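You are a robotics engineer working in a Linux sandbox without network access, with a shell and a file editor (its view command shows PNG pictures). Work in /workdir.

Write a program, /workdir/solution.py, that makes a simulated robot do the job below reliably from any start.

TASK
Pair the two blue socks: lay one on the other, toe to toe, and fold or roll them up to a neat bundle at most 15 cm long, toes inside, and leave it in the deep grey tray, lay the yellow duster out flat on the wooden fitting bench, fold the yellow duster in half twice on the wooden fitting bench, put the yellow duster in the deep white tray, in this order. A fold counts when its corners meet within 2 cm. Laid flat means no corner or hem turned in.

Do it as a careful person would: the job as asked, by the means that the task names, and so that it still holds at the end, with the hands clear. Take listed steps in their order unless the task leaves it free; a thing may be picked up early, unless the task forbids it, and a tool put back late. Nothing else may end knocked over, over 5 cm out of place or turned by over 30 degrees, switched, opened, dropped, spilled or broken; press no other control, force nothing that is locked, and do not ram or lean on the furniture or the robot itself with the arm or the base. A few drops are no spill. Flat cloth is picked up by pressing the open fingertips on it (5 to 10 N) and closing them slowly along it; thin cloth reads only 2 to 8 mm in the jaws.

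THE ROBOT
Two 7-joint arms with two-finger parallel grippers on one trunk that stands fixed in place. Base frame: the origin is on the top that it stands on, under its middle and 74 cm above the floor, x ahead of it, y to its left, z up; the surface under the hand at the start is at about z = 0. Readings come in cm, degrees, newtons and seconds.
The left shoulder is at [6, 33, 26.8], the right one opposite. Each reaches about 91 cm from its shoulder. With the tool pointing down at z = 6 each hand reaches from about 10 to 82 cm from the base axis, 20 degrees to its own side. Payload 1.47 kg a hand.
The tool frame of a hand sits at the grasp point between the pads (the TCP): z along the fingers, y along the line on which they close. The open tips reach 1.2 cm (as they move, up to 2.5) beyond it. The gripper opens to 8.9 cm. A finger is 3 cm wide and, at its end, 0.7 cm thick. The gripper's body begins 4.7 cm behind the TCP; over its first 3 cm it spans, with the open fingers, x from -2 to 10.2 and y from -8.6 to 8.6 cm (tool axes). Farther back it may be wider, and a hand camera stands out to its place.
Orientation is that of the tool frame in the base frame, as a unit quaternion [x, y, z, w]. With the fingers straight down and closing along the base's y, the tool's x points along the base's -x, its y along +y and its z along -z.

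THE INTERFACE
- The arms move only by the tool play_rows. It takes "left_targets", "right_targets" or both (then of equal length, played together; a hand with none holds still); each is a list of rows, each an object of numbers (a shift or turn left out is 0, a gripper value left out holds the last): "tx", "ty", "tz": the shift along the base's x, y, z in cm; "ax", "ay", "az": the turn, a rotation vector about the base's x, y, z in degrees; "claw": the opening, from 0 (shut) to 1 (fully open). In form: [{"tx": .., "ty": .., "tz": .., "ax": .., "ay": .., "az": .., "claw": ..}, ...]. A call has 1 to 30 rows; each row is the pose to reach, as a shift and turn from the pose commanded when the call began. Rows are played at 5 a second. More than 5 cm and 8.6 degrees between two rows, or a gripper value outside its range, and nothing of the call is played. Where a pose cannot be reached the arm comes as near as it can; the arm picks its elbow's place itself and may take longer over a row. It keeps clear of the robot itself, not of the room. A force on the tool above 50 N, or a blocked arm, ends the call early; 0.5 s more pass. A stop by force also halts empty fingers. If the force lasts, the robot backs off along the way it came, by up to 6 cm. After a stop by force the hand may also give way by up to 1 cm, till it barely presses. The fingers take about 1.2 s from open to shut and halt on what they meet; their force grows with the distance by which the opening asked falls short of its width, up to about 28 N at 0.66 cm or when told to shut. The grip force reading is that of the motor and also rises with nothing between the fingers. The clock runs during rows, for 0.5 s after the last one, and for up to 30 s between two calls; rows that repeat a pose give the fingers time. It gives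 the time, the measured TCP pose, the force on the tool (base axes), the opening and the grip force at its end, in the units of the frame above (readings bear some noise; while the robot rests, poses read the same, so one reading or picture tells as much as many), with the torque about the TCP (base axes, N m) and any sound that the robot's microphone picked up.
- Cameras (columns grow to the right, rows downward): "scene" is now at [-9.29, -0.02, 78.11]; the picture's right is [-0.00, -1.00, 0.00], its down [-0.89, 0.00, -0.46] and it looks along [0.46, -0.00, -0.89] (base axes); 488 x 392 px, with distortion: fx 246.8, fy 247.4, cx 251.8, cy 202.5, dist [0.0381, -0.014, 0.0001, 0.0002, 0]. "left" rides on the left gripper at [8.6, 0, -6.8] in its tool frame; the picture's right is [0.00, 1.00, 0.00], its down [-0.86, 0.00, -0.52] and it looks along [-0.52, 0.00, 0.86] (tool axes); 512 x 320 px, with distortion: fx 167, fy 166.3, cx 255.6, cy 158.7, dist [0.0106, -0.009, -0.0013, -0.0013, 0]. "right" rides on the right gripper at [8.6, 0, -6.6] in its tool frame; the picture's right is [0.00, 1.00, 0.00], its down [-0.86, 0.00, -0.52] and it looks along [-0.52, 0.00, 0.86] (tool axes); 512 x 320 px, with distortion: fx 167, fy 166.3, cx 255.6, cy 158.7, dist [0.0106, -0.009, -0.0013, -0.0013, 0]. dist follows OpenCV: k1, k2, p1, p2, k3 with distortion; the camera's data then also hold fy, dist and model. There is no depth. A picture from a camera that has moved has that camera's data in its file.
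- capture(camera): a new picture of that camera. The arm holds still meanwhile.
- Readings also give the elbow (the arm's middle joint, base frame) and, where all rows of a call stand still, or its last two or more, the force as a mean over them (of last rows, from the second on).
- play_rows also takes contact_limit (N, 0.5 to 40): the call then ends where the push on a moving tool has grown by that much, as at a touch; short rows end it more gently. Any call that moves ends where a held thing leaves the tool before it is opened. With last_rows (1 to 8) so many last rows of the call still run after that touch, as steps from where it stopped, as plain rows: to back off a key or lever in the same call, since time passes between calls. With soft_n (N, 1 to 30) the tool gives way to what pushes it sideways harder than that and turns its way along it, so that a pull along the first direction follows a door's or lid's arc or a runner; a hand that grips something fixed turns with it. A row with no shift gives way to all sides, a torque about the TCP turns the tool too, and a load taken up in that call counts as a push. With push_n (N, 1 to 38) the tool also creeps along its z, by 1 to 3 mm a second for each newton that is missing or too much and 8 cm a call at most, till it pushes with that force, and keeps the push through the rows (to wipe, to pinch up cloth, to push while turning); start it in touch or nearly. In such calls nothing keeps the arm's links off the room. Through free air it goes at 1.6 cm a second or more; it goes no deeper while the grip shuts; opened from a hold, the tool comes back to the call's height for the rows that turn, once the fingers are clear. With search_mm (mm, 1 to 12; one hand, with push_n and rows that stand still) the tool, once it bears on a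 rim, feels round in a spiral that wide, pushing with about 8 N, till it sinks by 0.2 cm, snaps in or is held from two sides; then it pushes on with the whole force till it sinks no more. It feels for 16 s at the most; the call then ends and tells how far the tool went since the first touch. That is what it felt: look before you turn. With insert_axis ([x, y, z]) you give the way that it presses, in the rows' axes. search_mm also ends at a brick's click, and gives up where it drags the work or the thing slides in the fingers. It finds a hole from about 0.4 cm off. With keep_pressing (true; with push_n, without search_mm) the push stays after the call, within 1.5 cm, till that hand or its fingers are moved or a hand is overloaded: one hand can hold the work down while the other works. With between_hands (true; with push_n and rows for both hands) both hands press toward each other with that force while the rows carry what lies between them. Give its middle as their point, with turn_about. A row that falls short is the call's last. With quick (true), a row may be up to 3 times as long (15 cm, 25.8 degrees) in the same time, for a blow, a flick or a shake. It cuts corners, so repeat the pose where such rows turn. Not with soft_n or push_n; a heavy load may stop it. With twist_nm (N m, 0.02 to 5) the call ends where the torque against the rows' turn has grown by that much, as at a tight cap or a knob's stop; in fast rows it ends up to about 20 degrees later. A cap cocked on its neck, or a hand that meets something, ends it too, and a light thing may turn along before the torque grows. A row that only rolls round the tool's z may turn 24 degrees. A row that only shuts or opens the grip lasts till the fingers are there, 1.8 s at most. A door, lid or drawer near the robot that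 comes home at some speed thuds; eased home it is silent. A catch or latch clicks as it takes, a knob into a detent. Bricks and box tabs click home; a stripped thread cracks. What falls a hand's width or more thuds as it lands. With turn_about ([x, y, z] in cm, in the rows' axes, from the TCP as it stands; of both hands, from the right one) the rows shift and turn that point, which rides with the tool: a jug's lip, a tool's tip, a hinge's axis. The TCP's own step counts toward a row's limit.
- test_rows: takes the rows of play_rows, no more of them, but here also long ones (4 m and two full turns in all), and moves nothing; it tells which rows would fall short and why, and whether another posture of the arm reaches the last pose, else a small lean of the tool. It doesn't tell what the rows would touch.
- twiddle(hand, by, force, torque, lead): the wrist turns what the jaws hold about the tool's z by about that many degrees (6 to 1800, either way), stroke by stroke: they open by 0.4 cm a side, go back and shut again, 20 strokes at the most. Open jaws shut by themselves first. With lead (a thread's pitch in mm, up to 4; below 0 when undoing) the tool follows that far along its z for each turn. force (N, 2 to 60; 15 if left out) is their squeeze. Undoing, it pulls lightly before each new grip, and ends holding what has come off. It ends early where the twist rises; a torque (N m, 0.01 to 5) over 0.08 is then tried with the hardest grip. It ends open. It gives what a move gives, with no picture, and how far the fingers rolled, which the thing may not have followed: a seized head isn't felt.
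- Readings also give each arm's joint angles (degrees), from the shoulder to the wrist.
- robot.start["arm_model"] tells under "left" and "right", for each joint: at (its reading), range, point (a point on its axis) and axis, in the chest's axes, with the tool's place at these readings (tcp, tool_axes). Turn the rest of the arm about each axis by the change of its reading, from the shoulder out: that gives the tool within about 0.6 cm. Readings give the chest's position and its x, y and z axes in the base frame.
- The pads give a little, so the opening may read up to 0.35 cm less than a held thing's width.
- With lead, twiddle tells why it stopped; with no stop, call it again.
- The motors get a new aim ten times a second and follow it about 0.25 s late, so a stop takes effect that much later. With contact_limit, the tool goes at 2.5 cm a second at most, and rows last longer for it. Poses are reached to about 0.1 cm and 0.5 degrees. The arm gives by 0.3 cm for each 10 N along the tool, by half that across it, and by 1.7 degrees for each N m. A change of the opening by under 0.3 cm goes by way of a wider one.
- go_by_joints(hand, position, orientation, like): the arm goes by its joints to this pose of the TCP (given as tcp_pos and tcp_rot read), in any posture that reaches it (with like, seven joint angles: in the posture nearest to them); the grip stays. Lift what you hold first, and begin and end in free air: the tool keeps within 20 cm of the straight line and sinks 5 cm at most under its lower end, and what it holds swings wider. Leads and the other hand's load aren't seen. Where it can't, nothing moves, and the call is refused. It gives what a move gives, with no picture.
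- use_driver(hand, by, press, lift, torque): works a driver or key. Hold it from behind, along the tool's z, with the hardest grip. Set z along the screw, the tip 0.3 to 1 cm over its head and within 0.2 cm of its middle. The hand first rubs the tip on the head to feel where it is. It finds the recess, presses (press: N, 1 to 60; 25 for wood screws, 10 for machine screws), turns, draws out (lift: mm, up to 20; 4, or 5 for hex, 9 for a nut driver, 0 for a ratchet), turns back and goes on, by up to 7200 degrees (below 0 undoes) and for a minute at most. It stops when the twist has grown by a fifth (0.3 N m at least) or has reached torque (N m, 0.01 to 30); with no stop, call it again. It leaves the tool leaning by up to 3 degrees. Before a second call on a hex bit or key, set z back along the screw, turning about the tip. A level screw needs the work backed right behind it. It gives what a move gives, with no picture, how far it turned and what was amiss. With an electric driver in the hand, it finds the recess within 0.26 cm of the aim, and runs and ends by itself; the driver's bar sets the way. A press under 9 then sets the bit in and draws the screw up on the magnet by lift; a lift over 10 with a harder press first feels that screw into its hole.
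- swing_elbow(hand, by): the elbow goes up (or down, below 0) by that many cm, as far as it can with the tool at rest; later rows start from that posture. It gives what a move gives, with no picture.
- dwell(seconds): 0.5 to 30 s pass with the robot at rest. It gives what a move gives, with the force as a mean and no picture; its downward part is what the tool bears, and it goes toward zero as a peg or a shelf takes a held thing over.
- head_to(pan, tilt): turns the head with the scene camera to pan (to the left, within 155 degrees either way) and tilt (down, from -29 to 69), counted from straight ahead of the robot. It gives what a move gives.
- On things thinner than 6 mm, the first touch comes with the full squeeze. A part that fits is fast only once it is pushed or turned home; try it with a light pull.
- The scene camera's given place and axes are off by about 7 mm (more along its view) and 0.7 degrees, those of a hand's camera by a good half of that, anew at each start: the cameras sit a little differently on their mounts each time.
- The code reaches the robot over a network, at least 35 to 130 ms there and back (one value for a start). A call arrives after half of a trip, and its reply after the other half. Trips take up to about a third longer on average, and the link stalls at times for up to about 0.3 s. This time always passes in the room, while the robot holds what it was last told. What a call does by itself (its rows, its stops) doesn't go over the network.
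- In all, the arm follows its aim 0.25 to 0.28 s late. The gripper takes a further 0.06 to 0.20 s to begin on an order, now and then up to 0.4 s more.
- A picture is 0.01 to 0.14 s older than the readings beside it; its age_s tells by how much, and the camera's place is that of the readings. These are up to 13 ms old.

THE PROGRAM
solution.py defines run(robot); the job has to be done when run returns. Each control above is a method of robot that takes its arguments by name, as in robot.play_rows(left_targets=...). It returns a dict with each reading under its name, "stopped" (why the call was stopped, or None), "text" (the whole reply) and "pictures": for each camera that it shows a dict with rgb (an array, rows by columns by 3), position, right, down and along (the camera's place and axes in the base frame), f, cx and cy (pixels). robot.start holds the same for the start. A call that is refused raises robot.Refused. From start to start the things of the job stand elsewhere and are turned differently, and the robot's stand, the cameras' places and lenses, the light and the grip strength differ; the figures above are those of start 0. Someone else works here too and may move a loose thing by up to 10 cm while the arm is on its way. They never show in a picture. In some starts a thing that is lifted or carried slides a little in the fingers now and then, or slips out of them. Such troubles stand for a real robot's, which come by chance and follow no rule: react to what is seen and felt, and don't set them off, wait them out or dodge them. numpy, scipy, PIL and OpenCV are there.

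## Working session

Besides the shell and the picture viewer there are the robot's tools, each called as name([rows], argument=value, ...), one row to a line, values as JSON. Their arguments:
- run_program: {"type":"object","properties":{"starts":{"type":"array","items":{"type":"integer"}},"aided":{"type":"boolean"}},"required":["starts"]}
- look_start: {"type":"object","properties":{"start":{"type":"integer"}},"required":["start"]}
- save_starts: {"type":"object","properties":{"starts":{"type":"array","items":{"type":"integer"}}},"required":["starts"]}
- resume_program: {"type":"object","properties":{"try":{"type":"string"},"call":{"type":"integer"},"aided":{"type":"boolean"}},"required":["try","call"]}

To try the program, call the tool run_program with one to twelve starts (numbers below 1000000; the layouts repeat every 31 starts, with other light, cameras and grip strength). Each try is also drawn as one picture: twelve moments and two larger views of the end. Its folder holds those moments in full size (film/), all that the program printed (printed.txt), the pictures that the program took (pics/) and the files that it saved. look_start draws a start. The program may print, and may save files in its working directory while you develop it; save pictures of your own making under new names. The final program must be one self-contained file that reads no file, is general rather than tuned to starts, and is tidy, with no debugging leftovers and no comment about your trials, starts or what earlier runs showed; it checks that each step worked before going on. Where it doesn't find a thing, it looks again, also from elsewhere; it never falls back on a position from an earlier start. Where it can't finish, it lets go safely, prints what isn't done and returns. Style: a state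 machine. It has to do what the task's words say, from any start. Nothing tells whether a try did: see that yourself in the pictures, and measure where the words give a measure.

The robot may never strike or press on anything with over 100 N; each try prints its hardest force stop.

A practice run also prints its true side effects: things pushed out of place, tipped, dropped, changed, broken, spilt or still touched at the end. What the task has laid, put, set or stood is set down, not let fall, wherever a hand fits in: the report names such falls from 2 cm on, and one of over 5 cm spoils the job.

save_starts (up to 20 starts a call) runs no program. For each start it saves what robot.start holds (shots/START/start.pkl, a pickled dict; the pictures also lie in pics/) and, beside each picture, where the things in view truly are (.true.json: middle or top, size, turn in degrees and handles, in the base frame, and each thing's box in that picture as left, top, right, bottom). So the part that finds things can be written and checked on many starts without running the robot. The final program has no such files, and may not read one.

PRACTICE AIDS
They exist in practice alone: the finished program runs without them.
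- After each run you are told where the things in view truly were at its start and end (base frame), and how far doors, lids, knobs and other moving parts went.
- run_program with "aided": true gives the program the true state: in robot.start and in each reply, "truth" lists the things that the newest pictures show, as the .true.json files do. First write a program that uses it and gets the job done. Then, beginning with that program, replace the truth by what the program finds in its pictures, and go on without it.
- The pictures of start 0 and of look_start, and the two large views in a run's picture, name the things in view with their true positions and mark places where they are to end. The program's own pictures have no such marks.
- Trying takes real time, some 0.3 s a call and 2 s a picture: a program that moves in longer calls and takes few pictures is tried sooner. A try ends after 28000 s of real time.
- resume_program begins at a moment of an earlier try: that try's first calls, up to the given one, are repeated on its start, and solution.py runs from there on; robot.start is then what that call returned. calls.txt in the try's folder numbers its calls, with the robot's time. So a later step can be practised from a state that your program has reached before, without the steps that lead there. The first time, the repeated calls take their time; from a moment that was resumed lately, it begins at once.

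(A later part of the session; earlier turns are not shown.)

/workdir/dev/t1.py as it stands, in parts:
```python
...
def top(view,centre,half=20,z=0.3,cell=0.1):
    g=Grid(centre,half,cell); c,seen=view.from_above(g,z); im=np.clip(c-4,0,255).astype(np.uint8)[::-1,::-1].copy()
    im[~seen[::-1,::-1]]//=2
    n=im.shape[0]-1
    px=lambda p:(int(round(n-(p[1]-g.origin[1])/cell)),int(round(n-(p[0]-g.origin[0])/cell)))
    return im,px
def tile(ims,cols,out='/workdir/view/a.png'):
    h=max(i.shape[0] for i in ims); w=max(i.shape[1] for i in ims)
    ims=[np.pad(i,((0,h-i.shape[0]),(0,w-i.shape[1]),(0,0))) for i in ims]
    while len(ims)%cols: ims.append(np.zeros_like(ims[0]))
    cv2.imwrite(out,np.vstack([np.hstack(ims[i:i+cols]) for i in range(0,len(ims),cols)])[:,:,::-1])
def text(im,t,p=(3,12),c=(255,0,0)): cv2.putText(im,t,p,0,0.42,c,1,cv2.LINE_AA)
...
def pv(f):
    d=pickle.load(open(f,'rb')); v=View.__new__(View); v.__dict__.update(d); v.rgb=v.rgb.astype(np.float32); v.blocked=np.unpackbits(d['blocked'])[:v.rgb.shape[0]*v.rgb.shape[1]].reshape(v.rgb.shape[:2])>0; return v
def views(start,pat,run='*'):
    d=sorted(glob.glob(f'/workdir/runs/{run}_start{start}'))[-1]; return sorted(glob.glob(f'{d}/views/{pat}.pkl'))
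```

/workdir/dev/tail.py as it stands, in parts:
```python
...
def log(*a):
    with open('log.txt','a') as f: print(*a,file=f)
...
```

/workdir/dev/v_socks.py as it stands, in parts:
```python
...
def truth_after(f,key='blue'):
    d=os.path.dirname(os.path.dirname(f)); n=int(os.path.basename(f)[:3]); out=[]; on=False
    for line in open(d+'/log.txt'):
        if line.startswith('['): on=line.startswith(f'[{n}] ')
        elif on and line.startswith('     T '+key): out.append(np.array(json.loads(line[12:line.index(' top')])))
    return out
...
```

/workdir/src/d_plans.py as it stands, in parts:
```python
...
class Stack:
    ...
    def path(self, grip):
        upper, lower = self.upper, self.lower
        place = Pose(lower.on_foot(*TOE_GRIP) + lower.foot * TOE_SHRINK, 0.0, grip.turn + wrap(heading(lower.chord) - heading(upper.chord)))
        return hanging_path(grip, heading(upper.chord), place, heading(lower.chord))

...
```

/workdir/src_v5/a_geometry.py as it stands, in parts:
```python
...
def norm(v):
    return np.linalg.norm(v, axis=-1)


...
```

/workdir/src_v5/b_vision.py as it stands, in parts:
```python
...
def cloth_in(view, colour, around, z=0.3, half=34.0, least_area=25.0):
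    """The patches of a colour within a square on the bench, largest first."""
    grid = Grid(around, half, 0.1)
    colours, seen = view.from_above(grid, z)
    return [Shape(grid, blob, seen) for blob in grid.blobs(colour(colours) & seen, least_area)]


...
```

run_program(starts=[372,373,376,379,380,381,383,386,387,391,392,402], aided=true)

```text
start 372: the program ran to its end; ended at 472 s after 265 calls; force stops 0; side effects: none; picture: runs/030_start372/film.png
truly, at the start (base frame, cm): blue sock middle [40.0, 58.7, 0.3], its own corners (two of the hem, then the upper outer ends) [[21.9, 63.0, 0.6], [39.3, 50.2, 0.2], [59.4, 60.1, 0.3], [55.6, 66.7, 0.6]], the middle of its top edge [37.2, 59.8, 0.2], 100% lying open; blue sock middle [40.0, 47.0, 0.3], its own corners (two of the hem, then the upper outer ends) [[21.9, 51.3, 0.6], [39.3, 38.5, 0.2], [59.4, 48.4, 0.3], [55.6, 55.0, 0.6]], the middle of its top edge [37.2, 48.1, 0.2], 100% lying open; yellow duster middle [56.2, 32.5, 1.9], its own corners [[65.4, 38.7, 1.5], [64.6, 28.0, 0.3], [45.4, 26.5, 0.5], [60.3, 42.5, 1.5]], 30% lying open; wooden fitting bench top [34.5, -0.5, 0.0], turned -90.0 degrees; deep white tray top [25.4, 9.8, 0.4], turned -34.0 degrees; deep white tray middle [25.4, 9.8, 2.3], turned -34.0 degrees; deep grey tray middle [7.2, 54.9, 2.3], turned -92.0 degrees
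truly, at the end (base frame, cm): deep grey tray top [7.2, 54.9, 0.4], turned -92.0 degrees; blue sock middle [40.0, 58.7, 0.3], its own corners (two of the hem, then the upper outer ends) [[21.9, 63.0, 0.6], [39.3, 50.2, 0.2], [59.4, 60.1, 0.3], [55.6, 66.7, 0.6]], the middle of its top edge [37.2, 59.8, 0.2], 100% lying open; blue sock middle [40.0, 47.0, 0.3], its own corners (two of the hem, then the upper outer ends) [[21.9, 51.3, 0.6], [39.3, 38.5, 0.2], [59.4, 48.4, 0.3], [55.6, 55.0, 0.6]], the middle of its top edge [37.2, 48.1, 0.2], 100% lying open; yellow duster middle [31.8, -34.3, 1.2], its own corners [[32.2, -44.6, 0.8], [32.7, -44.7, 0.3], [25.5, -41.5, 0.6], [33.9, -43.3, 1.4]], 30% lying open; wooden fitting bench top [34.5, -0.5, 0.0], turned -90.0 degrees; deep white tray top [25.4, 9.8, 0.4], turned -34.0 degrees; deep grey tray middle [7.2, 54.9, 2.3], turned -92.0 degrees

start 373: the program ran to its end; ended at 525 s after 232 calls; force stops 0; side effects: none; picture: runs/030_start373/film.png
truly, at the start (base frame, cm): blue sock middle [40.0, 78.6, 0.3], its own corners (two of the hem, then the upper outer ends) [[21.9, 83.0, 0.6], [39.4, 70.2, 0.2], [59.4, 80.1, 0.3], [55.7, 86.7, 0.6]], the middle of its top edge [37.2, 79.8, 0.2], 100% lying open; blue sock middle [40.0, 66.9, 0.3], its own corners (two of the hem, then the upper outer ends) [[21.9, 71.3, 0.6], [39.4, 58.5, 0.2], [59.4, 68.4, 0.3], [55.7, 75.0, 0.6]], the middle of its top edge [37.2, 68.1, 0.2], 100% lying open; yellow duster middle [56.2, 52.4, 1.9], its own corners [[65.4, 58.7, 1.5], [64.7, 48.0, 0.3], [45.4, 46.5, 0.5], [60.3, 62.5, 1.5]], 30% lying open; wooden fitting bench top [34.5, 19.5, 0.0], turned -90.0 degrees; deep white tray top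 [30.2, 33.6, 0.4], turned 82.0 degrees; deep white tray middle [30.2, 33.6, 2.3], turned 82.0 degrees
truly, at the end (base frame, cm): deep grey tray top [11.0, 69.5, 0.4], turned -88.0 degrees; blue sock middle [40.0, 66.9, 0.3], its own corners (two of the hem, then the upper outer ends) [[21.9, 71.3, 0.6], [39.4, 58.5, 0.2], [59.4, 68.4, 0.3], [55.7, 75.0, 0.6]], the middle of its top edge [37.2, 68.1, 0.2], 100% lying open; yellow duster middle [24.8, -5.8, 1.2], its own corners [[17.0, -11.2, 0.3], [15.1, -1.7, 0.5], [15.9, -10.5, 1.1], [16.8, -12.5, 0.9]], 33% lying open; wooden fitting bench top [34.5, 19.5, 0.0], turned -90.0 degrees; deep white tray top [30.2, 33.6, 0.4], turned 82.0 degrees

start 376: the program ran to its end; ended at 569 s after 290 calls; force stops 0; side effects: none; picture: runs/030_start376/film.png
truly, at the start (base frame, cm): blue sock middle [40.0, 58.6, 0.3], its own corners (two of the hem, then the upper outer ends) [[21.9, 63.0, 0.6], [39.4, 50.2, 0.2], [59.4, 60.1, 0.3], [55.7, 66.7, 0.6]], the middle of its top edge [37.2, 59.8, 0.2], 100% lying open; blue sock middle [40.0, 46.9, 0.3], its own corners (two of the hem, then the upper outer ends) [[21.9, 51.3, 0.6], [39.4, 38.5, 0.2], [59.4, 48.4, 0.3], [55.7, 55.0, 0.6]], the middle of its top edge [37.2, 48.1, 0.2], 100% lying open; yellow duster middle [56.2, 32.4, 1.9], its own corners [[65.4, 38.7, 1.5], [64.7, 28.0, 0.3], [45.4, 26.5, 0.5], [60.3, 42.5, 1.5]], 30% lying open; wooden fitting bench top [34.5, -0.5, 0.0], turned -90.0 degrees; deep white tray top [21.3, 16.4, 0.4], turned 8.0 degrees; deep white tray middle [21.3, 16.4, 2.3], turned 8.0 degrees; deep grey tray middle [7.8, 52.7, 2.3], turned -171.0 degrees
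truly, at the end (base frame, cm): blue sock middle [40.0, 58.6, 0.3], its own corners (two of the hem, then the upper outer ends) [[21.9, 63.0, 0.6], [39.4, 50.2, 0.2], [59.4, 60.1, 0.3], [55.7, 66.7, 0.6]], the middle of its top edge [37.2, 59.8, 0.2], 100% lying open; blue sock middle [40.0, 46.9, 0.3], its own corners (two of the hem, then the upper outer ends) [[21.9, 51.3, 0.6], [39.4, 38.5, 0.2], [59.4, 48.4, 0.3], [55.7, 55.0, 0.6]], the middle of its top edge [37.2, 48.1, 0.2], 100% lying open; yellow duster middle [32.3, -5.9, 1.5], its own corners [[26.0, 0.5, 0.3], [25.3, 1.2, 0.5], [24.9, -0.4, 1.6], [27.5, 0.6, 0.3]], 25% lying open; wooden fitting bench top [34.5, -0.5, 0.0], turned -90.0 degrees; deep white tray top [21.3, 16.4, 0.4], turned 8.0 degrees; deep white tray middle [21.3, 16.4, 2.3], turned 8.0 degrees

start 379: the program ran to its end; ended at 458 s after 222 calls; force stops 0; side effects: none; picture: runs/030_start379/film.png
truly, at the start (base frame, cm): blue sock middle [40.0, 58.6, 0.3], its own corners (two of the hem, then the upper outer ends) [[21.9, 63.0, 0.6], [39.4, 50.2, 0.2], [59.4, 60.1, 0.3], [55.7, 66.7, 0.6]], the middle of its top edge [37.2, 59.8, 0.2], 100% lying open; blue sock middle [40.0, 46.9, 0.3], its own corners (two of the hem, then the upper outer ends) [[21.9, 51.3, 0.6], [39.4, 38.5, 0.2], [59.4, 48.4, 0.3], [55.7, 55.0, 0.6]], the middle of its top edge [37.2, 48.1, 0.2], 100% lying open; yellow duster middle [56.2, 32.4, 1.9], its own corners [[65.4, 38.7, 1.5], [64.7, 28.0, 0.3], [45.4, 26.5, 0.5], [60.3, 42.5, 1.5]], 30% lying open; wooden fitting bench top [34.5, -0.5, 0.0], turned -90.0 degrees; deep white tray top [16.5, 13.0, 0.4], turned 88.0 degrees; deep grey tray middle [11.6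, 51.8, 2.3], turned -89.0 degrees; deep white tray middle [16.5, 13.0, 2.3], turned 88.0 degrees
truly, at the end (base frame, cm): blue sock middle [40.0, 58.6, 0.3], its own corners (two of the hem, then the upper outer ends) [[21.9, 63.0, 0.6], [39.4, 50.2, 0.2], [59.4, 60.1, 0.3], [55.7, 66.7, 0.6]], the middle of its top edge [37.2, 59.8, 0.2], 100% lying open; blue sock middle [40.0, 46.9, 0.3], its own corners (two of the hem, then the upper outer ends) [[21.9, 51.3, 0.6], [39.4, 38.5, 0.2], [59.4, 48.4, 0.3], [55.7, 55.0, 0.6]], the middle of its top edge [37.2, 48.1, 0.2], 100% lying open; yellow duster middle [39.3, -8.5, 1.2], its own corners [[31.8, -3.2, 0.9], [31.9, -4.3, 2.5], [29.3, -6.9, 0.3], [30.9, -3.8, 0.3]], 30% lying open; wooden fitting bench top [34.5, -0.5, 0.0], turned -90.0 degrees; deep white tray top [16.5, 13.0, 0.4], turned 88.0 degrees; deep grey tray middle [11.6, 51.8, 2.3], turned -89.0 degrees; deep white tray middle [16.5, 13.0, 2.3], turned 88.0 degrees

start 380: the program ran to its end; ended at 553 s after 257 calls; force stops 0; side effects: none; picture: runs/030_start380/film.png
truly, at the start (base frame, cm): blue sock middle [40.0, 58.6, 0.3], its own corners (two of the hem, then the upper outer ends) [[21.9, 63.0, 0.6], [39.4, 50.2, 0.2], [59.4, 60.1, 0.3], [55.7, 66.7, 0.6]], the middle of its top edge [37.2, 59.8, 0.2], 100% lying open; blue sock middle [40.0, 46.9, 0.3], its own corners (two of the hem, then the upper outer ends) [[21.9, 51.3, 0.6], [39.4, 38.5, 0.2], [59.4, 48.4, 0.3], [55.7, 55.0, 0.6]], the middle of its top edge [37.2, 48.1, 0.2], 100% lying open; yellow duster middle [56.2, 32.4, 1.9], its own corners [[65.4, 38.7, 1.5], [64.7, 28.0, 0.3], [45.4, 26.5, 0.5], [60.3, 42.5, 1.5]], 30%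 lying open; wooden fitting bench top [34.5, -0.5, 0.0], turned -90.0 degrees; deep white tray top [23.7, 15.4, 0.4], turned -98.0 degrees; deep white tray middle [23.7, 15.4, 2.3], turned -98.0 degrees; deep grey tray middle [9.8, 53.5, 2.3], turned -98.0 degrees
truly, at the end (base frame, cm): deep grey tray top [9.8, 53.5, 0.4], turned -98.0 degrees; blue sock middle [40.0, 58.6, 0.3], its own corners (two of the hem, then the upper outer ends) [[21.9, 63.0, 0.6], [39.4, 50.2, 0.2], [59.4, 60.1, 0.3], [55.7, 66.7, 0.6]], the middle of its top edge [37.2, 59.8, 0.2], 100% lying open; blue sock middle [40.0, 46.9, 0.3], its own corners (two of the hem, then the upper outer ends) [[21.9, 51.3, 0.6], [39.4, 38.5, 0.2], [59.4, 48.4, 0.3], [55.7, 55.0, 0.6]], the middle of its top edge [37.2, 48.1, 0.2], 100% lying open; yellow duster middle [30.1, -34.6, 1.4], its own corners [[26.0, -43.1, 1.9], [27.9, -44.0, 0.6], [27.5, -43.1, 0.4], [26.6, -42.6, 0.3]], 26% lying open; wooden fitting bench top [34.5, -0.5, 0.0], turned -90.0 degrees; deep white tray top [23.7, 15.4, 0.4], turned -98.0 degrees; deep grey tray middle [9.8, 53.5, 2.3], turned -98.0 degrees; deep white tray middle [23.7, 15.4, 2.3], turned -98.0 degrees

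start 381: the program ran to its end; ended at 506 s after 234 calls; force stops 0; side effects: none; picture: runs/030_start381/film.png
truly, at the start (base frame, cm): blue sock middle [40.0, 58.6, 0.3], its own corners (two of the hem, then the upper outer ends) [[21.9, 63.0, 0.6], [39.4, 50.2, 0.2], [59.4, 60.1, 0.3], [55.7, 66.7, 0.6]], the middle of its top edge [37.2, 59.8, 0.2], 100% lying open; blue sock middle [40.0, 46.9, 0.3], its own corners (two of the hem, then the upper outer ends) [[21.9, 51.3, 0.6], [39.4, 38.5, 0.2], [59.4, 48.4, 0.3], [55.7, 55.0, 0.6]], the middle of its top edge [37.2, 48.1, 0.2], 100% lying open; yellow duster middle [56.2, 32.4, 1.9], its own corners [[65.4, 38.7, 1.5], [64.7, 28.0, 0.3], [45.4, 26.5, 0.5], [60.3, 42.5, 1.5]], 30% lying open; wooden fitting bench top [34.5, -0.5, 0.0], turned -90.0 degrees; deep white tray top [24.0, 18.1, 0.4], turned -77.0 degrees; deep white tray middle [24.0, 18.1, 2.3], turned -77.0 degrees
truly, at the end (base frame, cm): blue sock middle [40.0, 58.6, 0.3], its own corners (two of the hem, then the upper outer ends) [[21.9, 63.0, 0.6], [39.4, 50.2, 0.2], [59.4, 60.1, 0.3], [55.7, 66.7, 0.6]], the middle of its top edge [37.2, 59.8, 0.2], 100% lying open; blue sock middle [40.0, 46.9, 0.3], its own corners (two of the hem, then the upper outer ends) [[21.9, 51.3, 0.6], [39.4, 38.5, 0.2], [59.4, 48.4, 0.3], [55.7, 55.0, 0.6]], the middle of its top edge [37.2, 48.1, 0.2], 100% lying open; yellow duster middle [49.4, -16.7, 0.3], its own corners [[64.1, -3.2, 0.9], [36.8, -1.2, 0.3], [34.9, -30.8, 0.3], [62.3, -31.6, 0.3]], 99% lying open; wooden fitting bench top [34.5, -0.5, 0.0], turned -90.0 degrees; deep white tray top [24.0, 18.1, 0.4], turned -77.0 degrees; deep white tray middle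 [24.0, 18.1, 2.3], turned -77.0 degrees

start 383: the program ran to its end; ended at 574 s after 274 calls; force stops 0; side effects: none; picture: runs/030_start383/film.png
truly, at the start (base frame, cm): blue sock middle [40.0, 58.6, 0.3], its own corners (two of the hem, then the upper outer ends) [[21.9, 63.0, 0.6], [39.4, 50.2, 0.2], [59.4, 60.1, 0.3], [55.7, 66.7, 0.6]], the middle of its top edge [37.2, 59.8, 0.2], 100% lying open; blue sock middle [40.0, 46.9, 0.3], its own corners (two of the hem, then the upper outer ends) [[21.9, 51.3, 0.6], [39.4, 38.5, 0.2], [59.4, 48.4, 0.3], [55.7, 55.0, 0.6]], the middle of its top edge [37.2, 48.1, 0.2], 100% lying open; yellow duster middle [56.2, 32.4, 1.9], its own corners [[65.4, 38.7, 1.5], [64.7, 28.0, 0.3], [45.4, 26.5, 0.5], [60.3, 42.5, 1.5]], 30% lying open; wooden fitting bench top [34.5, -0.5, 0.0], turned -90.0 degrees; deep white tray top [22.3, 17.4, 0.4], turned -98.0 degrees; deep white tray middle [22.3, 17.4, 2.3], turned -98.0 degrees; deep grey tray middle [8.3, 51.4, 2.3], turned -90.0 degrees
truly, at the end (base frame, cm): deep grey tray top [8.3, 51.4, 0.4], turned -90.0 degrees; blue sock middle [40.0, 58.6, 0.3], its own corners (two of the hem, then the upper outer ends) [[21.9, 63.0, 0.6], [39.4, 50.2, 0.2], [59.4, 60.1, 0.3], [55.7, 66.7, 0.6]], the middle of its top edge [37.2, 59.8, 0.2], 100% lying open; blue sock middle [40.0, 46.9, 0.3], its own corners (two of the hem, then the upper outer ends) [[21.9, 51.3, 0.6], [39.4, 38.5, 0.2], [59.4, 48.4, 0.3], [55.7, 55.0, 0.6]], the middle of its top edge [37.2, 48.1, 0.2], 100% lying open; yellow duster middle [44.8, -10.6, 1.3], its own corners [[50.3, -3.6, 0.3], [49.4, -2.6, 0.6], [50.6, -2.4, 1.2], [51.1, -3.8, 2.4]],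 27% lying open; wooden fitting bench top [34.5, -0.5, 0.0], turned -90.0 degrees; deep white tray top [22.3, 17.4, 0.4], turned -98.0 degrees; deep grey tray middle [8.3, 51.4, 2.3], turned -90.0 degrees; deep white tray middle [22.3, 17.4, 2.3], turned -98.0 degrees

start 386: the program ran to its end; ended at 481 s after 261 calls; force stops 1, the hardest at 54 N; side effects: none; picture: runs/030_start386/film.png
truly, at the start (base frame, cm): deep grey tray top [8.4, 72.0, 0.4], turned -92.0 degrees; blue sock middle [40.0, 78.6, 0.3], its own corners (two of the hem, then the upper outer ends) [[21.9, 83.0, 0.6], [39.4, 70.2, 0.2], [59.4, 80.1, 0.3], [55.7, 86.7, 0.6]], the middle of its top edge [37.2, 79.8, 0.2], 100% lying open; blue sock middle [40.0, 66.9, 0.3], its own corners (two of the hem, then the upper outer ends) [[21.9, 71.3, 0.6], [39.4, 58.5, 0.2], [59.4, 68.4, 0.3], [55.7, 75.0, 0.6]], the middle of its top edge [37.2, 68.1, 0.2], 100% lying open; yellow duster middle [56.2, 52.4, 1.9], its own corners [[65.4, 58.7, 1.5], [64.7, 48.0, 0.3], [45.4, 46.5, 0.5], [60.3, 62.5, 1.5]], 30% lying open; wooden fitting bench top [34.5, 19.5, 0.0], turned -90.0 degrees; deep white tray top [26.2, 43.5, 0.4], turned -78.0 degrees; deep white tray middle [26.2, 43.5, 2.3], turned -78.0 degrees
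truly, at the end (base frame, cm): blue sock middle [40.0, 78.6, 0.3], its own corners (two of the hem, then the upper outer ends) [[21.9, 83.0, 0.6], [39.4, 70.2, 0.2], [59.4, 80.1, 0.3], [55.7, 86.7, 0.6]], the middle of its top edge [37.2, 79.8, 0.2], 100% lying open; blue sock middle [40.0, 66.9, 0.3], its own corners (two of the hem, then the upper outer ends) [[21.9, 71.3, 0.6], [39.4, 58.5, 0.2], [59.4, 68.4, 0.3], [55.7, 75.0, 0.6]], the middle of its top edge [37.2, 68.1, 0.2], 100% lying open; yellow duster middle [16.1, 4.7, 1.4], its own corners [[8.7, 11.6, 0.3], [9.3, 10.6, 1.3], [9.1, 10.2, 2.3], [9.4, 9.9, 0.3]], 27% lying open; deep white tray top [26.2, 43.5, 0.4], turned -78.0 degrees; deep white tray middle [26.2, 43.5, 2.3], turned -78.0 degrees

start 387: the program ran to its end; ended at 458 s after 216 calls; force stops 0; side effects: none; picture: runs/030_start387/film.png
truly, at the start (base frame, cm): blue sock middle [40.0, 58.6, 0.3], its own corners (two of the hem, then the upper outer ends) [[21.9, 63.0, 0.6], [39.4, 50.2, 0.2], [59.4, 60.1, 0.3], [55.7, 66.7, 0.6]], the middle of its top edge [37.2, 59.8, 0.2], 100% lying open; blue sock middle [40.0, 46.9, 0.3], its own corners (two of the hem, then the upper outer ends) [[21.9, 51.3, 0.6], [39.4, 38.5, 0.2], [59.4, 48.4, 0.3], [55.7, 55.0, 0.6]], the middle of its top edge [37.2, 48.1, 0.2], 100% lying open; yellow duster middle [56.2, 32.4, 1.9], its own corners [[65.4, 38.7, 1.5], [64.7, 28.0, 0.3], [45.4, 26.5, 0.5], [60.3, 42.5, 1.5]], 30% lying open; wooden fitting bench top [34.5, -0.5, 0.0], turned -90.0 degrees; deep white tray top [28.8, 19.9, 0.4], turned -138.0 degrees; deep white tray middle [28.8, 19.9, 2.3], turned -138.0 degrees; deep grey tray middle [8.9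, 53.7, 2.3], turned -94.0 degrees
truly, at the end (base frame, cm): deep grey tray top [8.9, 53.7, 0.4], turned -94.0 degrees; blue sock middle [40.0, 58.6, 0.3], its own corners (two of the hem, then the upper outer ends) [[21.9, 63.0, 0.6], [39.4, 50.2, 0.2], [59.4, 60.1, 0.3], [55.7, 66.7, 0.6]], the middle of its top edge [37.2, 59.8, 0.2], 100% lying open; blue sock middle [40.0, 46.9, 0.3], its own corners (two of the hem, then the upper outer ends) [[21.9, 51.3, 0.6], [39.4, 38.5, 0.2], [59.4, 48.4, 0.3], [55.7, 55.0, 0.6]], the middle of its top edge [37.2, 48.1, 0.2], 100% lying open; yellow duster middle [42.1, -9.2, 1.5], its own corners [[36.0, -1.0, 0.3], [36.7, -0.2, 0.6], [35.7, -2.4, 1.5], [40.6, -5.5, 0.3]], 29% lying open; wooden fitting bench top [34.5, -0.5, 0.0], turned -90.0 degrees; deep white tray top [28.8, 19.9, 0.4], turned -138.0 degrees; deep grey tray middle [8.9, 53.7, 2.3], turned -94.0 degrees; deep white tray middle [28.8, 19.9, 2.3], turned -138.0 degrees

start 391: the program ran to its end; ended at 517 s after 233 calls; force stops 0; side effects: none; picture: runs/030_start391/film.png
truly, at the start (base frame, cm): blue sock middle [40.0, 58.6, 0.3], its own corners (two of the hem, then the upper outer ends) [[21.9, 63.0, 0.6], [39.4, 50.2, 0.2], [59.4, 60.1, 0.3], [55.7, 66.7, 0.6]], the middle of its top edge [37.2, 59.8, 0.2], 100% lying open; blue sock middle [40.0, 46.9, 0.3], its own corners (two of the hem, then the upper outer ends) [[21.9, 51.3, 0.6], [39.4, 38.5, 0.2], [59.4, 48.4, 0.3], [55.7, 55.0, 0.6]], the middle of its top edge [37.2, 48.1, 0.2], 100% lying open; yellow duster middle [56.2, 32.4, 1.9], its own corners [[65.4, 38.7, 1.5], [64.7, 28.0, 0.3], [45.4, 26.5, 0.5], [60.3, 42.5, 1.5]], 30%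 lying open; wooden fitting bench top [34.5, -0.5, 0.0], turned -90.0 degrees; deep white tray top [30.3, 21.4, 0.4], turned -123.0 degrees; deep white tray middle [30.3, 21.4, 2.3], turned -123.0 degrees
truly, at the end (base frame, cm): deep grey tray top [6.7, 53.6, 0.4], turned -86.0 degrees; blue sock middle [40.0, 58.6, 0.3], its own corners (two of the hem, then the upper outer ends) [[21.9, 63.0, 0.6], [39.4, 50.2, 0.2], [59.4, 60.1, 0.3], [55.7, 66.7, 0.6]], the middle of its top edge [37.2, 59.8, 0.2], 100% lying open; blue sock middle [40.0, 46.9, 0.3], its own corners (two of the hem, then the upper outer ends) [[21.9, 51.3, 0.6], [39.4, 38.5, 0.2], [59.4, 48.4, 0.3], [55.7, 55.0, 0.6]], the middle of its top edge [37.2, 48.1, 0.2], 100% lying open; yellow duster middle [43.2, -11.7, 1.4], its own corners [[42.4, -19.0, 0.3], [48.6, -1.0, 0.8], [43.6, -14.5, 0.3], [40.6, 2.7, 0.3]], 34% lying open; wooden fitting bench top [34.5, -0.5, 0.0], turned -90.0 degrees; deep white tray top [30.3, 21.4, 0.4], turned -123.0 degrees; deep grey tray middle [6.7, 53.6, 2.3], turned -86.0 degrees; deep white tray middle [30.3, 21.4, 2.3], turned -123.0 degrees

start 392: the program ran to its end; ended at 557 s after 270 calls; force stops 0; side effects: none; picture: runs/030_start392/film.png
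truly, at the start (base frame, cm): blue sock middle [40.0, 58.7, 0.3], its own corners (two of the hem, then the upper outer ends) [[21.9, 63.0, 0.6], [39.3, 50.2, 0.2], [59.4, 60.1, 0.3], [55.6, 66.7, 0.6]], the middle of its top edge [37.2, 59.8, 0.2], 100% lying open; blue sock middle [40.0, 47.0, 0.3], its own corners (two of the hem, then the upper outer ends) [[21.9, 51.3, 0.6], [39.3, 38.5, 0.2], [59.4, 48.4, 0.3], [55.6, 55.0, 0.6]], the middle of its top edge [37.2, 48.1, 0.2], 100% lying open; yellow duster middle [56.2, 32.5, 1.9], its own corners [[65.4, 38.7, 1.5], [64.6, 28.0, 0.3], [45.4, 26.5, 0.5], [60.3, 42.5, 1.5]], 30% lying open; wooden fitting bench top [34.5, -0.5, 0.0], turned -90.0 degrees; deep white tray top [18.0, 14.5, 0.4], turned 97.0 degrees; deep white tray middle [18.0, 14.5, 2.3], turned 97.0 degrees; deep grey tray middle [7.3, 52.1, 2.3], turned -81.0 degrees
truly, at the end (base frame, cm): deep grey tray top [7.3, 52.1, 0.4], turned -81.0 degrees; blue sock middle [40.0, 58.7, 0.3], its own corners (two of the hem, then the upper outer ends) [[21.9, 63.0, 0.6], [39.3, 50.2, 0.2], [59.4, 60.1, 0.3], [55.6, 66.7, 0.6]], the middle of its top edge [37.2, 59.8, 0.2], 100% lying open; blue sock middle [40.0, 47.0, 0.3], its own corners (two of the hem, then the upper outer ends) [[21.9, 51.3, 0.6], [39.3, 38.5, 0.2], [59.4, 48.4, 0.3], [55.6, 55.0, 0.6]], the middle of its top edge [37.2, 48.1, 0.2], 100% lying open; yellow duster middle [47.2, -8.2, 1.2], its own corners [[53.0, -0.4, 0.3], [53.0, -0.3, 0.9], [53.1, -2.4, 2.8], [53.6, -1.7, 0.3]], 27% lying open; wooden fitting bench top [34.5, -0.5, 0.0], turned -90.0 degrees; deep white tray top [18.0, 14.5, 0.4], turned 97.0 degrees; deep grey tray middle [7.3, 52.1, 2.3], turned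 -81.0 degrees; deep white tray middle [18.0, 14.5, 2.3], turned 97.0 degrees

start 402: the program ran to its end; ended at 497 s after 246 calls; force stops 0; side effects: pressed on fixed window with the arm or base; picture: runs/030_start402/film.png
truly, at the start (base frame, cm): deep grey tray top [3.0, 64.0, 0.4], turned -98.0 degrees; blue sock middle [35.0, 73.7, 0.3], its own corners (two of the hem, then the upper outer ends) [[16.9, 78.0, 0.6], [34.3, 65.2, 0.2], [54.4, 75.1, 0.3], [50.6, 81.7, 0.6]], the middle of its top edge [32.2, 74.8, 0.2], 100% lying open; blue sock middle [35.0, 62.0, 0.3], its own corners (two of the hem, then the upper outer ends) [[16.9, 66.3, 0.6], [34.3, 53.5, 0.2], [54.4, 63.4, 0.3], [50.6, 70.0, 0.6]], the middle of its top edge [32.2, 63.1, 0.2], 100% lying open; yellow duster middle [51.2, 47.5, 1.9], its own corners [[60.4, 53.7, 1.5], [59.6, 43.0, 0.3], [40.4, 41.5, 0.5], [55.3, 57.5, 1.5]], 30% lying open; wooden fitting bench top [29.5, 14.5, 0.0], turned -90.0 degrees; deep white tray top [29.1, 25.0, 0.4], turned -172.0 degrees; deep white tray middle [29.1, 25.0, 2.3], turned -172.0 degrees
truly, at the end (base frame, cm): deep grey tray top [3.0, 64.0, 0.4], turned -98.0 degrees; blue sock middle [35.0, 62.0, 0.3], its own corners (two of the hem, then the upper outer ends) [[16.9, 66.3, 0.6], [34.3, 53.5, 0.2], [54.4, 63.4, 0.3], [50.6, 70.0, 0.6]], the middle of its top edge [32.2, 63.1, 0.2], 100% lying open; yellow duster middle [27.8, -12.7, 1.4], its own corners [[31.7, -25.8, 0.3], [33.4, -23.2, 1.3], [35.2, -5.9, 3.8], [37.3, -0.5, 1.2]], 35% lying open; wooden fitting bench top [29.5, 14.5, 0.0], turned -90.0 degrees; deep white tray top [29.1, 25.0, 0.4], turned -172.0 degrees; deep grey tray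 middle [3.0, 64.0, 2.3], turned -98.0 degrees; deep white tray middle [29.1, 25.0, 2.3], turned -172.0 degrees
```

```bash
cd /workdir; cat > dev/t_x.py <<'E'
import sys,glob,numpy as np,collections
run=sys.argv[1]; G=collections.defaultdict(list); F=[]
f=lambda x:','.join('%4.1f'%a for a in x)
for d in sorted(glob.glob(f'/workdir/runs/{run}_start*')):
    s=d.split('start')[1]; n=0
    for line in open(d+'/log.txt'):
        if line.startswith('['): n=line[1:line.index(']')]
        if line.startswith('F2'): a=eval(line[3:]); F.append(a); print('F2',s,n,a['m'],'u',f(a['u']),'v',f(a['v']),a['size'],a['area'])
        if line.startswith('XW'): w=line[3:].strip()
        if line.startswith('XFER'):
            p,a,b=eval(line[5:]); G[str(list(p.values()))].append(f"  {s}:{n} m {a['m']}>{b['m']} du {f(np.subtract(b['u'],a['u']))} dv {f(np.subtract(b['v'],a['v']))} {b['size']} {b['area']-a['area']:+d} w {w}")
for k,v in G.items(): print(k); print('\n'.join(v))
E
python dev/t_x.py 030;  ONLY=d NOVAR=1 python dev/rep.py 030 2>&1| sed -E 's/ top[0-9.]+//; s/ [0-9]+:[0-9.x]+//g; s/ u[-0-9.,]+ v[-0-9.,]+//g' | cut -c1-400
```

```text
F2 372 72 2.1 u  1.6, 1.9, 0.9 v  0.0, 0.5,-1.5 [15.5, 15.8] 232
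F2 373 212 1.9 u  0.2,-0.0, 1.1 v -1.0,-0.4,-1.6 [16.4, 14.6] 233
F2 376 71 1.9 u  0.5, 1.8, 0.0 v -0.2,-0.5, 0.2 [15.4, 15.5] 229
F2 379 104 1.9 u  0.4, 1.2,-0.5 v -1.2,-1.5,-0.9 [16.3, 14.6] 230
F2 380 71 2.8 u  2.5, 0.7, 0.8 v -1.2,-0.1,-0.9 [15.5, 15.7] 228
F2 380 237 2.5 u  0.9, 2.3, 0.9 v -0.8,-0.9, 0.1 [16.4, 14.7] 235
F2 381 69 2.4 u  1.1, 2.4, 1.0 v -0.6,-0.4,-1.4 [15.5, 15.1] 225
F2 383 87 3.8 u -3.3,-2.8,-3.1 v  1.8, 1.7, 1.2 [16.7, 15.6] 233
F2 383 255 1.4 u  0.8, 1.2, 0.6 v -1.1, 0.1,-0.3 [16.4, 14.6] 230
F2 386 75 2.1 u  0.1, 1.4,-0.7 v  0.2,-1.1,-1.0 [15.3, 15.6] 228
F2 387 72 1.7 u  0.6, 1.6, 0.2 v -0.4,-0.6,-0.5 [15.4, 15.4] 226
F2 387 196 2.3 u  0.8, 2.1, 0.7 v -0.3,-0.9,-1.0 [15.5, 15.4] 228
F2 391 65 3.4 u  0.8,-0.4,-2.6 v -0.0, 0.2, 0.1 [16.7, 14.9] 230
F2 392 90 2.3 u  0.9, 2.1, 0.9 v -0.2,-0.9,-1.7 [15.3, 15.7] 226
F2 392 232 1.8 u  0.9, 1.5,-0.3 v -0.3,-0.9,-1.4 [15.5, 15.7] 229
F2 402 90 2.2 u  0.3, 1.9, 0.8 v -0.2,-1.0,-1.0 [15.6, 15.7] 232
['edge', 5, 0]
  372:91 m 2.1>2.0 du  0.2,-0.3, 0.4 dv -0.2,-0.2, 0.0 [14.8, 15.9] -8 w 1.04 0.85
  372:245 m 2.8>2.8 du -0.2,-0.7,-0.8 dv  0.2, 0.5, 0.1 [15.0, 15.4] -4 w 1.5 0.99
  376:214 m 1.6>2.6 du  0.3, 0.0, 0.0 dv -0.9,-0.3, 0.3 [15.7, 15.8] +3 w 1.5 1.24
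  379:222 m 3.2>4.5 du  1.1, 1.0, 1.2 dv -0.5,-0.8,-0.8 [16.5, 16.8] +8 w 1.14 0.97
  381:150 m 3.3>2.8 du -0.6,-0.5,-0.6 dv  0.2,-0.3, 0.3 [15.9, 15.4] +0 w 1.36 0.91
  383:274 m 1.4>2.1 du  0.3, 0.0,-0.9 dv  0.3, 0.3, 1.1 [16.5, 14.5] +0 w 1.1 0.96
  386:116 m 2.7>2.7 du  1.0,-0.6,-0.3 dv -0.2,-0.4,-0.1 [15.1, 15.9] -1 w 4.69 0.5
  387:91 m 1.7>1.3 du  0.4,-0.4,-0.2 dv  0.0, 0.3, 0.4 [15.3, 15.5] -2 w 0.99 0.92
  392:251 m 1.8>2.1 du  0.5, 0.1,-0.2 dv -0.5, 0.4, 0.6 [15.7, 15.4] -5 w 1.08 0.95
['edge', 5, 2.5, 1.4]
  372:111 m 2.0>2.9 du  1.1, 1.2, 1.2 dv -0.2,-0.1, 0.2 [14.9, 15.6] -17 w 1.47 1.13
  372:265 m 2.8>8.6 du  5.3, 5.9, 5.4 dv -4.4,-4.5,-4.8 [17.3, 17.4] +29 w 1.5 1.42
  373:232 m 1.9>10.9 du  7.9, 7.8, 8.2 dv -4.4,-3.7,-4.1 [19.6, 18.3] +42 w 0.9 0.76
  381:170 m 2.8>12.5 du  8.3, 9.1, 9.5 dv -5.3,-4.6,-5.1 [19.2, 17.3] +20 w 1.05 0.92
  386:136 m 2.7>2.3 du  0.0, 0.4, 0.6 dv  0.6, 0.7, 0.5 [15.1, 16.0] -4 w 3.33 0.99
  391:85 m 3.4>3.6 du  0.2, 0.2, 0.1 dv -0.3,-0.1, 0.4 [16.3, 14.7] -2 w 1.34 1.08
  402:149 m 2.1>2.1 du -0.3, 0.0, 0.5 dv -1.0,-0.7,-0.5 [15.4, 15.7] +5 w 1.62 1.41
['nose', 3.2, 0.15, 35]
  372:130 m 2.9>2.8 du -0.8,-0.3,-0.4 dv  1.2, 1.0, 0.6 [15.0, 14.6] -16 w 1.28 1.16
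  376:92 m 1.9>1.2 du -0.6,-1.0,-0.1 dv  0.9, 1.4, 0.5 [13.7, 15.8] -42 w 0.75 0.72
  376:233 m 2.6>2.1 du -0.6, 0.2,-0.1 dv  0.8, 1.0, 0.3 [14.5, 15.9] -31 w 0.75 0.73
  386:155 m 2.3>1.9 du -0.3,-0.7,-0.1 dv  1.0, 1.0, 1.1 [14.9, 15.6] -12 w 1.0 0.91
  392:111 m 2.3>2.4 du -0.2,-1.5,-2.2 dv  0.4, 2.3, 3.3 [14.9, 15.7] -11 w 0.96 0.84
['edge', 6.5, 1.5]
  372:149 m 2.8>3.1 du  0.4, 0.5, 0.7 dv -0.6,-0.5,-0.4 [14.7, 15.3] +17 w 1.72 1.42
  376:113 m 1.2>1.6 du -0.3, 0.0,-0.6 dv  0.0, 0.0, 0.7 [14.2, 16.0] +21 w 1.53 1.42
  376:252 m 2.1>2.9 du -1.1,-0.8,-0.9 dv  1.0, 0.3, 1.4 [15.5, 15.2] +11 w 1.4 1.31
  379:123 m 1.9>2.1 du  0.2,-0.3, 0.1 dv  0.0,-0.3,-0.2 [15.9, 15.1] -2 w 1.49 1.27
  386:174 m 1.9>1.4 du  0.2,-0.3,-0.1 dv -1.1, 0.6, 0.1 [14.8, 15.7] +0 w 2.97 1.47
  387:110 m 1.3>4.7 du  3.2, 3.2, 3.0 dv -1.2,-1.3,-0.8 [16.7, 15.8] +15 w 1.28 1.0
  392:270 m 2.1>2.1 du  0.0,-0.1,-0.1 dv  0.4, 0.1, 0.2 [15.3, 15.5] -4 w 1.39 1.14
  402:109 m 2.2>3.1 du  1.4, 0.8, 0.2 dv -0.4,-0.4,-0.1 [15.7, 15.8] +0 w 1.45 1.01
['nose', 4.2, 0.5, 35]
  372:168 m 3.1>3.1 du -0.4,-0.6,-0.5 dv  1.5, 1.3, 1.3 [14.9, 15.7] -16 w 2.02 1.84
  376:134 m 1.6>1.7 du  0.1, 0.3, 0.1 dv  0.3, 0.2, 0.0 [13.7, 16.2] -20 w 1.42 1.37
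  376:271 m 2.9>2.3 du  0.0,-0.3,-0.3 dv  0.1,-0.1,-0.8 [14.9, 15.4] -3 w 0.95 0.84
  379:144 m 2.1>1.5 du -0.4,-0.4, 0.0 dv -0.1, 0.4, 0.1 [15.5, 14.6] -33 w 1.41 1.33
  380:92 m 2.8>6.2 du  2.9, 2.5, 3.0 dv  4.2, 3.9, 4.6 [14.6, 15.9] -23 w 1.07 1.01
  386:193 m 1.4>1.9 du  0.0,-0.5,-0.7 dv  0.5, 0.9, 0.6 [15.1, 15.5] -5 w 1.21 1.05
  391:106 m 3.6>3.7 du  0.3, 0.3, 0.6 dv -1.0,-0.7, 0.0 [16.2, 14.5] -30 w 1.49 1.42
  402:170 m 2.1>3.0 du  1.4, 0.9, 0.4 dv -0.8, 0.1, 0.1 [15.7, 15.1] -15 w 1.12 1.02
['side', 5, 2]
  372:187 m 3.1>3.3 du  1.0, 0.7, 0.9 dv -0.9,-0.9,-0.7 [15.0, 15.8] +27 w 1.25 1.07
  376:153 m 1.7>2.3 du  0.7, 1.2, 1.2 dv -1.4,-1.3,-1.7 [14.7, 15.8] +28 w 1.48 1.28
  376:290 m 2.3>2.8 du  0.2,-0.1, 0.2 dv  0.7, 1.0, 0.6 [14.7, 15.4] +3 w 1.25 1.18
  379:163 m 1.5>2.3 du  0.8, 0.7, 0.4 dv -0.4,-0.6,-0.4 [15.6, 15.4] +24 w 1.54 1.36
  381:90 m 2.4>2.6 du  0.1, 0.1,-0.2 dv  0.1,-0.2, 0.6 [15.4, 15.3] +2 w 1.32 1.23
  386:212 m 1.9>1.6 du  0.1, 0.4, 0.2 dv -0.6,-0.8,-1.3 [14.8, 15.8] +14 w 1.27 1.17
  392:130 m 2.4>4.5 du -0.1,-0.1,-0.2 dv  2.1, 2.5, 2.7 [15.2, 15.5] +5 w 1.15 1.04
['edge', 6.5, 0, 1.4]
  372:207 m 3.3>2.6 du -0.9,-1.5,-1.1 dv  0.6, 0.5, 0.2 [14.8, 15.5] -1 w 1.56 1.37
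  376:173 m 2.3>2.0 du -0.5,-1.4,-1.7 dv  1.4, 1.5, 1.9 [15.1, 15.3] +0 w 1.3 1.16
  379:184 m 2.3>3.2 du  0.0,-0.1,-0.0 dv -0.8,-1.0,-0.9 [15.8, 15.6] +1 w 1.75 1.58
  380:257 m 2.5>2.1 du -0.1,-0.5,-0.6 dv  0.1, 0.1, 0.6 [16.2, 14.8] -15 w 1.56 1.27
  381:112 m 2.6>3.1 du  0.9, 0.4, 0.5 dv  1.3, 1.6, 1.7 [15.8, 15.0] -2 w 1.43 1.0
  383:107 m 3.8>3.3 du  0.8, 0.6, 0.0 dv -0.5,-0.4, 0.0 [16.0, 15.2] -11 w 1.55 1.32
  386:232 m 1.6>1.7 du  0.0, 0.1, 0.4 dv  0.6, 1.0, 1.1 [15.0, 15.8] -7 w 2.22 1.1
  387:216 m 2.3>6.6 du  3.0, 2.6, 1.7 dv  5.5, 5.5, 6.3 [17.0, 15.4] +9 w 1.48 1.31
  402:129 m 3.1>2.1 du -0.4,-0.6,-0.5 dv  1.4, 1.5, 1.7 [15.4, 15.4] -12 w 1.61 1.49
['diag', 6.5]
  372:226 m 2.6>2.8 du  0.1, 0.2, 0.6 dv  0.2, 0.1, 0.5 [15.1, 15.6] +7 w 1.24 1.18
  376:194 m 2.0>1.6 du  1.2, 0.7, 1.2 dv -1.2,-1.0,-0.8 [15.6, 15.5] +14 w 1.05 0.89
  379:203 m 3.2>3.2 du  0.2, 0.5, 0.3 dv  0.4, 0.2,-0.2 [16.2, 16.3] +14 w 1.35 1.23
  381:131 m 3.1>3.3 du  0.4, 0.3, 0.5 dv  0.2,-0.2, 0.1 [16.1, 15.5] +4 w 0.95 0.92
  383:126 m 3.3>4.6 du -2.0,-0.1, 0.2 dv -1.8,-0.5, 0.0 [16.9, 15.7] +12 w 1.12 0.91
  386:97 m 2.1>2.7 du  0.4, 0.5, 0.9 dv -0.3,-0.8, 0.2 [15.2, 15.8] +0 w 2.7 1.08
  386:251 m 1.7>1.6 du  0.0, 0.3, 0.5 dv -0.2,-0.8,-0.8 [14.8, 16.4] +6 w 3.07 1.07
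  391:127 m 3.7>5.0 du -1.1,-0.3,-2.4 dv  0.9, 0.3, 1.3 [16.7, 15.3] +25 w 1.3 1.17
  402:191 m 3.0>9.9 du  5.5, 5.4, 5.3 dv -5.0,-4.3,-3.2 [18.6, 17.7] +40 w 1.43 1.23
372 (L0,471.6s) D0 0.3 | D0 0.62 | D0 1.0 | D1 m1.5,2.3 | D2 m2.1
373 (L1,524.5s) D0 0.3 | D0 0.56 | D0 0.9 | !spread_duster: stopped in row 6 (right hand): the arm was blocked (forearm on | D0 0.3 | D0 0.82 | D0 0.52 | D0 0.62 | D0 0.67 | D0 0.65 | D0 0.52 | D0 0.9 | D0 1.0 | D1 m1.2,1.3 | D2 m1.9
376 (L4,569.2s) D0 0.3 | D0 0.6 | D0 1.0 | D1 m0.7,0.8 | D2 m1.9
379 (L7,457.4s) D0 0.3 | !drag_duster: stopped in row 4 (left hand): the held thing left the tool; th | D0 0.35 | D0 0.79 | D0 0.88 | D0 1.0 | D1 m0.9,1.3 | D2 m1.9
380 (L8,552.5s) D0 0.3 | D0 0.59 | D0 1.0 | D1 m0.7,0.9 | D2 m2.8 | D0 0.25 | D0 0.37 | D0 0.73 | !drag_duster: stopped in row 1 (right hand): the arm was blocked (hand on so | D0 0.73 | D0 0.72 | D0 0.49 | D0 0.59 | D0 1.0 | D1 m1.1,1.2 | D2 m2.5 top4.1
381 (L9,505.7s) D0 0.3 | D0 0.61 | D0 1.0 | D1 m1.3,1.4 | D2 m2.4 | D0 0.31 | D0 0.41 | D0 0.54 | D0 0.56
383 (L11,574.0s) D0 0.3 | D0 0.57 | !spread_duster: the left hand holds nothing | D0 0.62 | D0 1.0 | D1 m0.6,1.0 | D2 m3.8 | D0 0.28 | D0 0.41 | D0 0.41 | D0 0.27 | !peel_duster: stopped in row 11 (right hand): the held thing left the tool; | D0 0.36 | D0 0.68 | D0 1.0 | D1 m1.2,1.4 | D2 m1.4 top4.1
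386 (L14,481.4s) D0 0.3 | D0 0.56 | D0 0.97 | D1 m0.1,0.5 | D2 m2.1 | !xfer: stopped in row 8 (left hand): the force on the tool passed its
387 (L15,457.9s) D0 0.3 | D0 0.62 | D0 1.0 | D1 m0.4,0.7 | D2 m1.7 | D0 0.29 | D0 0.38 | D0 0.62 | D0 0.99 | D1 m0.9,1.3 | D2 m2.3 top3.5
391 (L19,517.4s) D0 0.3 | D0 0.6 | D0 0.96 | D1 m0.4,1.2 | D2 m3.4 | D0 0.27 | D0 0.4 | D0 0.36 | D0 0.38 | D0 0.52 | D0 0.56 | D0 0.57
392 (L20,556.5s) D0 0.3 | D0 0.59 | D0 0.63 | D0 1.0 | D1 m0.9,1.6 | D2 m2.3 | D0 0.26 | D0 0.28 | D0 0.31 | D0 0.92 | D0 1.0 | D1 m0.8,0.9 | D2 m1.8 top3.4
402 (L30,496.8s) D0 0.3 | D0 0.55 | D0 0.86 | D0 1.0 | D1 m0.4,1.4 | D2 m2.2 | D0 0.3 | !peel_duster: stopped in row 26 (right hand): the arm was blocked; the comma | D0 0.24 | !drag_duster: the left arm would touch the other | D0 0.24 | D0 0.35 | !spread_duster: stopped in row 14 (right hand): the arm was blocked (forearm o | D0 0.35
```

```bash
cd /workdir; cat > dev/t_xs.py <<'E'
import sys,glob,json,re,numpy as np
# stage-wise distances of L1 from the mean of the other three corners
N=lambda v:np.linalg.norm(v,axis=-1)
for d in sorted(glob.glob(f'/workdir/runs/{sys.argv[1]}_start*')):
    s=d.split('start')[1]; S=[]; st=''
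    for line in open(d+'/log.txt'):
        if line.startswith('['): n=line[1:line.index(']')]
        if line.startswith('=='):
            st=line[3:].strip()
            if st=='xfer': S=[]
        if line.startswith('     T yell'): c=np.array(json.loads(line[12:line.index(' top')])); S.append(c)
        if line.startswith('F2'): order=np.argsort(c[:,2])
        if line.startswith('XFER'):
            p,a,b=eval(line[5:])
            if f'{s}:{n}' in sys.argv[2:] or p['mode']+str(p['bite'])+str(p.get('aside','')) in sys.argv[2:]:
                print(f'{s}:{n}',list(p.values()),' | '.join(' '.join('%.1f'%N(c[order[i]]-c[order[i+1]]) for i in range(3))+' z%.1f'%(c[order[0],2]-c[order[1],2]) for c in S))
E
python dev/t_xs.py 030 372:265 373:232 381:170 387:110 387:216 402:191 380:92 392:130 edge50
cat > dev/v_x.py <<'E'
exec(open('/workdir/dev/t1.py').read())
import os
exec(open('/workdir/dev/v_socks.py').read().split("if __name__")[0].split('\n',1)[1])
ims=[]; run=os.environ.get('R','*')
def over(f):
    v=pv(f); sh=cloth_in(v,is_yellow,v.position[:2]); half=12
    im,px=top(v,sh[0].box.centre,half,z=0.8,cell=half/100)
    for c in truth_after(f,'yell'):
        for j,p in enumerate(c): cv2.circle(im,px(p),2,[(255,0,0),(0,255,0),(0,0,255),(0,0,0)][j],-1)
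    text(im,f'{s} {os.path.basename(f)[:3]}'); return im[:200,:200]
for a in sys.argv[1:]:
    s,n=a.split(':'); fs=views(s,'*',run); j=[i for i,f in enumerate(fs) if int(os.path.basename(f)[:3])==int(n)][0]
    ims.append(np.hstack([over(fs[j-5])]+[np.clip(pv(f).rgb[70:270,161:351],0,255).astype(np.uint8) for f in (fs[j-3],fs[j-2],fs[j-1])]+[over(fs[j])]))
tile(ims,1 if len(ims)<5 else 2)
E
R=030 python dev/v_x.py 372:265 373:232 381:170 387:216 372:91 387:91 376:92 379:144
```

```text
372:91 ['edge', 5, 0] 1.7 0.9 2.3 z-0.4 | 1.4 1.4 5.2 z-0.3 | 2.1 6.3 2.9 z-1.4 | 2.1 3.6 6.1 z-0.5 | 1.8 0.8 2.1 z-0.2
372:245 ['edge', 5, 0] 2.8 0.8 1.8 z0.0 | 2.1 2.4 3.8 z0.5 | 2.6 4.2 4.4 z-0.6 | 1.8 4.7 5.5 z-0.2 | 2.8 1.2 2.1 z0.0
372:265 ['edge', 5, 2.5, 1.4] 2.8 1.2 2.1 z0.0 | 1.8 3.1 2.3 z0.5 | 18.1 3.4 2.2 z-17.2 | 5.7 3.1 2.4 z-1.5 | 7.9 0.7 2.2 z0.3
373:232 ['edge', 5, 2.5, 1.4] 1.2 0.9 1.7 z-0.6 | 1.2 2.0 1.7 z-0.9 | 20.4 2.0 1.7 z-19.6 | 8.1 2.0 1.7 z-3.0 | 9.7 1.5 2.2 z0.2
376:214 ['edge', 5, 0] 1.1 0.8 2.2 z0.0 | 1.5 1.2 3.1 z-0.1 | 2.7 0.8 4.6 z-2.1 | 1.5 1.7 4.5 z-0.5 | 1.8 1.2 2.5 z0.1
379:222 ['edge', 5, 0] 2.7 1.2 2.2 z-1.2 | 3.3 2.1 3.9 z-1.1 | 3.2 3.4 3.6 z-1.9 | 3.9 3.3 3.9 z-2.4 | 3.5 1.2 1.9 z0.0
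380:92 ['nose', 4.2, 0.5, 35] 2.8 2.1 1.5 z-0.4 | 3.1 2.6 4.3 z-3.0 | 5.0 2.5 4.3 z-3.2 | 5.8 2.4 4.2 z-3.5 | 6.2 2.4 2.3 z-0.5
381:150 ['edge', 5, 0] 2.7 0.7 2.4 z0.1 | 2.2 1.6 4.6 z0.4 | 2.3 2.7 7.1 z-0.4 | 1.7 3.0 5.3 z0.8 | 2.3 1.0 2.5 z0.0
381:170 ['edge', 5, 2.5, 1.4] 2.3 1.0 2.5 z0.0 | 1.4 1.1 2.7 z0.3 | 18.6 1.1 3.0 z-18.3 | 10.2 1.1 3.0 z-0.8 | 11.0 1.6 3.6 z0.9
383:274 ['edge', 5, 0] 1.5 1.4 1.3 z-0.5 | 1.6 3.6 2.2 z0.3 | 2.1 5.6 1.8 z0.3 | 2.2 4.6 1.7 z0.0 | 1.4 1.4 1.9 z-0.3
386:116 ['edge', 5, 0] 0.6 2.3 2.4 z-0.4 | 0.6 2.6 2.4 z-0.4 | 1.5 20.0 1.9 z-0.3 | 1.6 2.7 2.5 z-0.4 | 1.6 2.1 2.3 z-0.4
387:91 ['edge', 5, 0] 0.9 1.1 1.6 z-0.5 | 1.2 1.3 1.7 z-1.1 | 2.1 1.5 1.0 z-1.5 | 2.1 1.4 0.9 z-1.8 | 1.2 0.6 1.4 z-0.5
387:110 ['edge', 6.5, 1.5] 1.2 0.6 1.4 z-0.5 | 1.2 0.9 2.5 z-0.9 | 18.5 1.3 2.9 z-17.0 | 3.5 1.2 2.8 z-2.8 | 4.5 0.5 1.8 z0.0
387:216 ['edge', 6.5, 0, 1.4] 1.0 1.5 1.8 z-0.5 | 1.7 2.5 5.1 z-1.3 | 17.2 3.8 6.3 z-16.4 | 5.0 3.4 5.6 z-2.9 | 6.4 1.1 2.6 z0.0
392:130 ['side', 5, 2] 0.8 1.3 2.3 z-0.4 | 1.6 0.5 3.4 z-0.9 | 1.4 0.8 3.9 z-0.9 | 1.7 0.8 3.8 z-1.6 | 2.4 1.6 2.4 z0.0
392:251 ['edge', 5, 0] 1.1 0.9 2.2 z-0.6 | 1.5 1.8 2.5 z-0.9 | 3.8 2.3 3.2 z-3.5 | 4.2 1.9 2.9 z-4.1 | 1.7 0.5 2.3 z-0.5
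402:191 ['diag', 6.5] 2.7 0.8 2.5 z-0.6 | 3.1 1.3 4.4 z-0.5 | 21.2 1.2 4.4 z-18.9 | 10.0 1.2 4.4 z-0.9 | 9.9 1.3 3.5 z1.0
```

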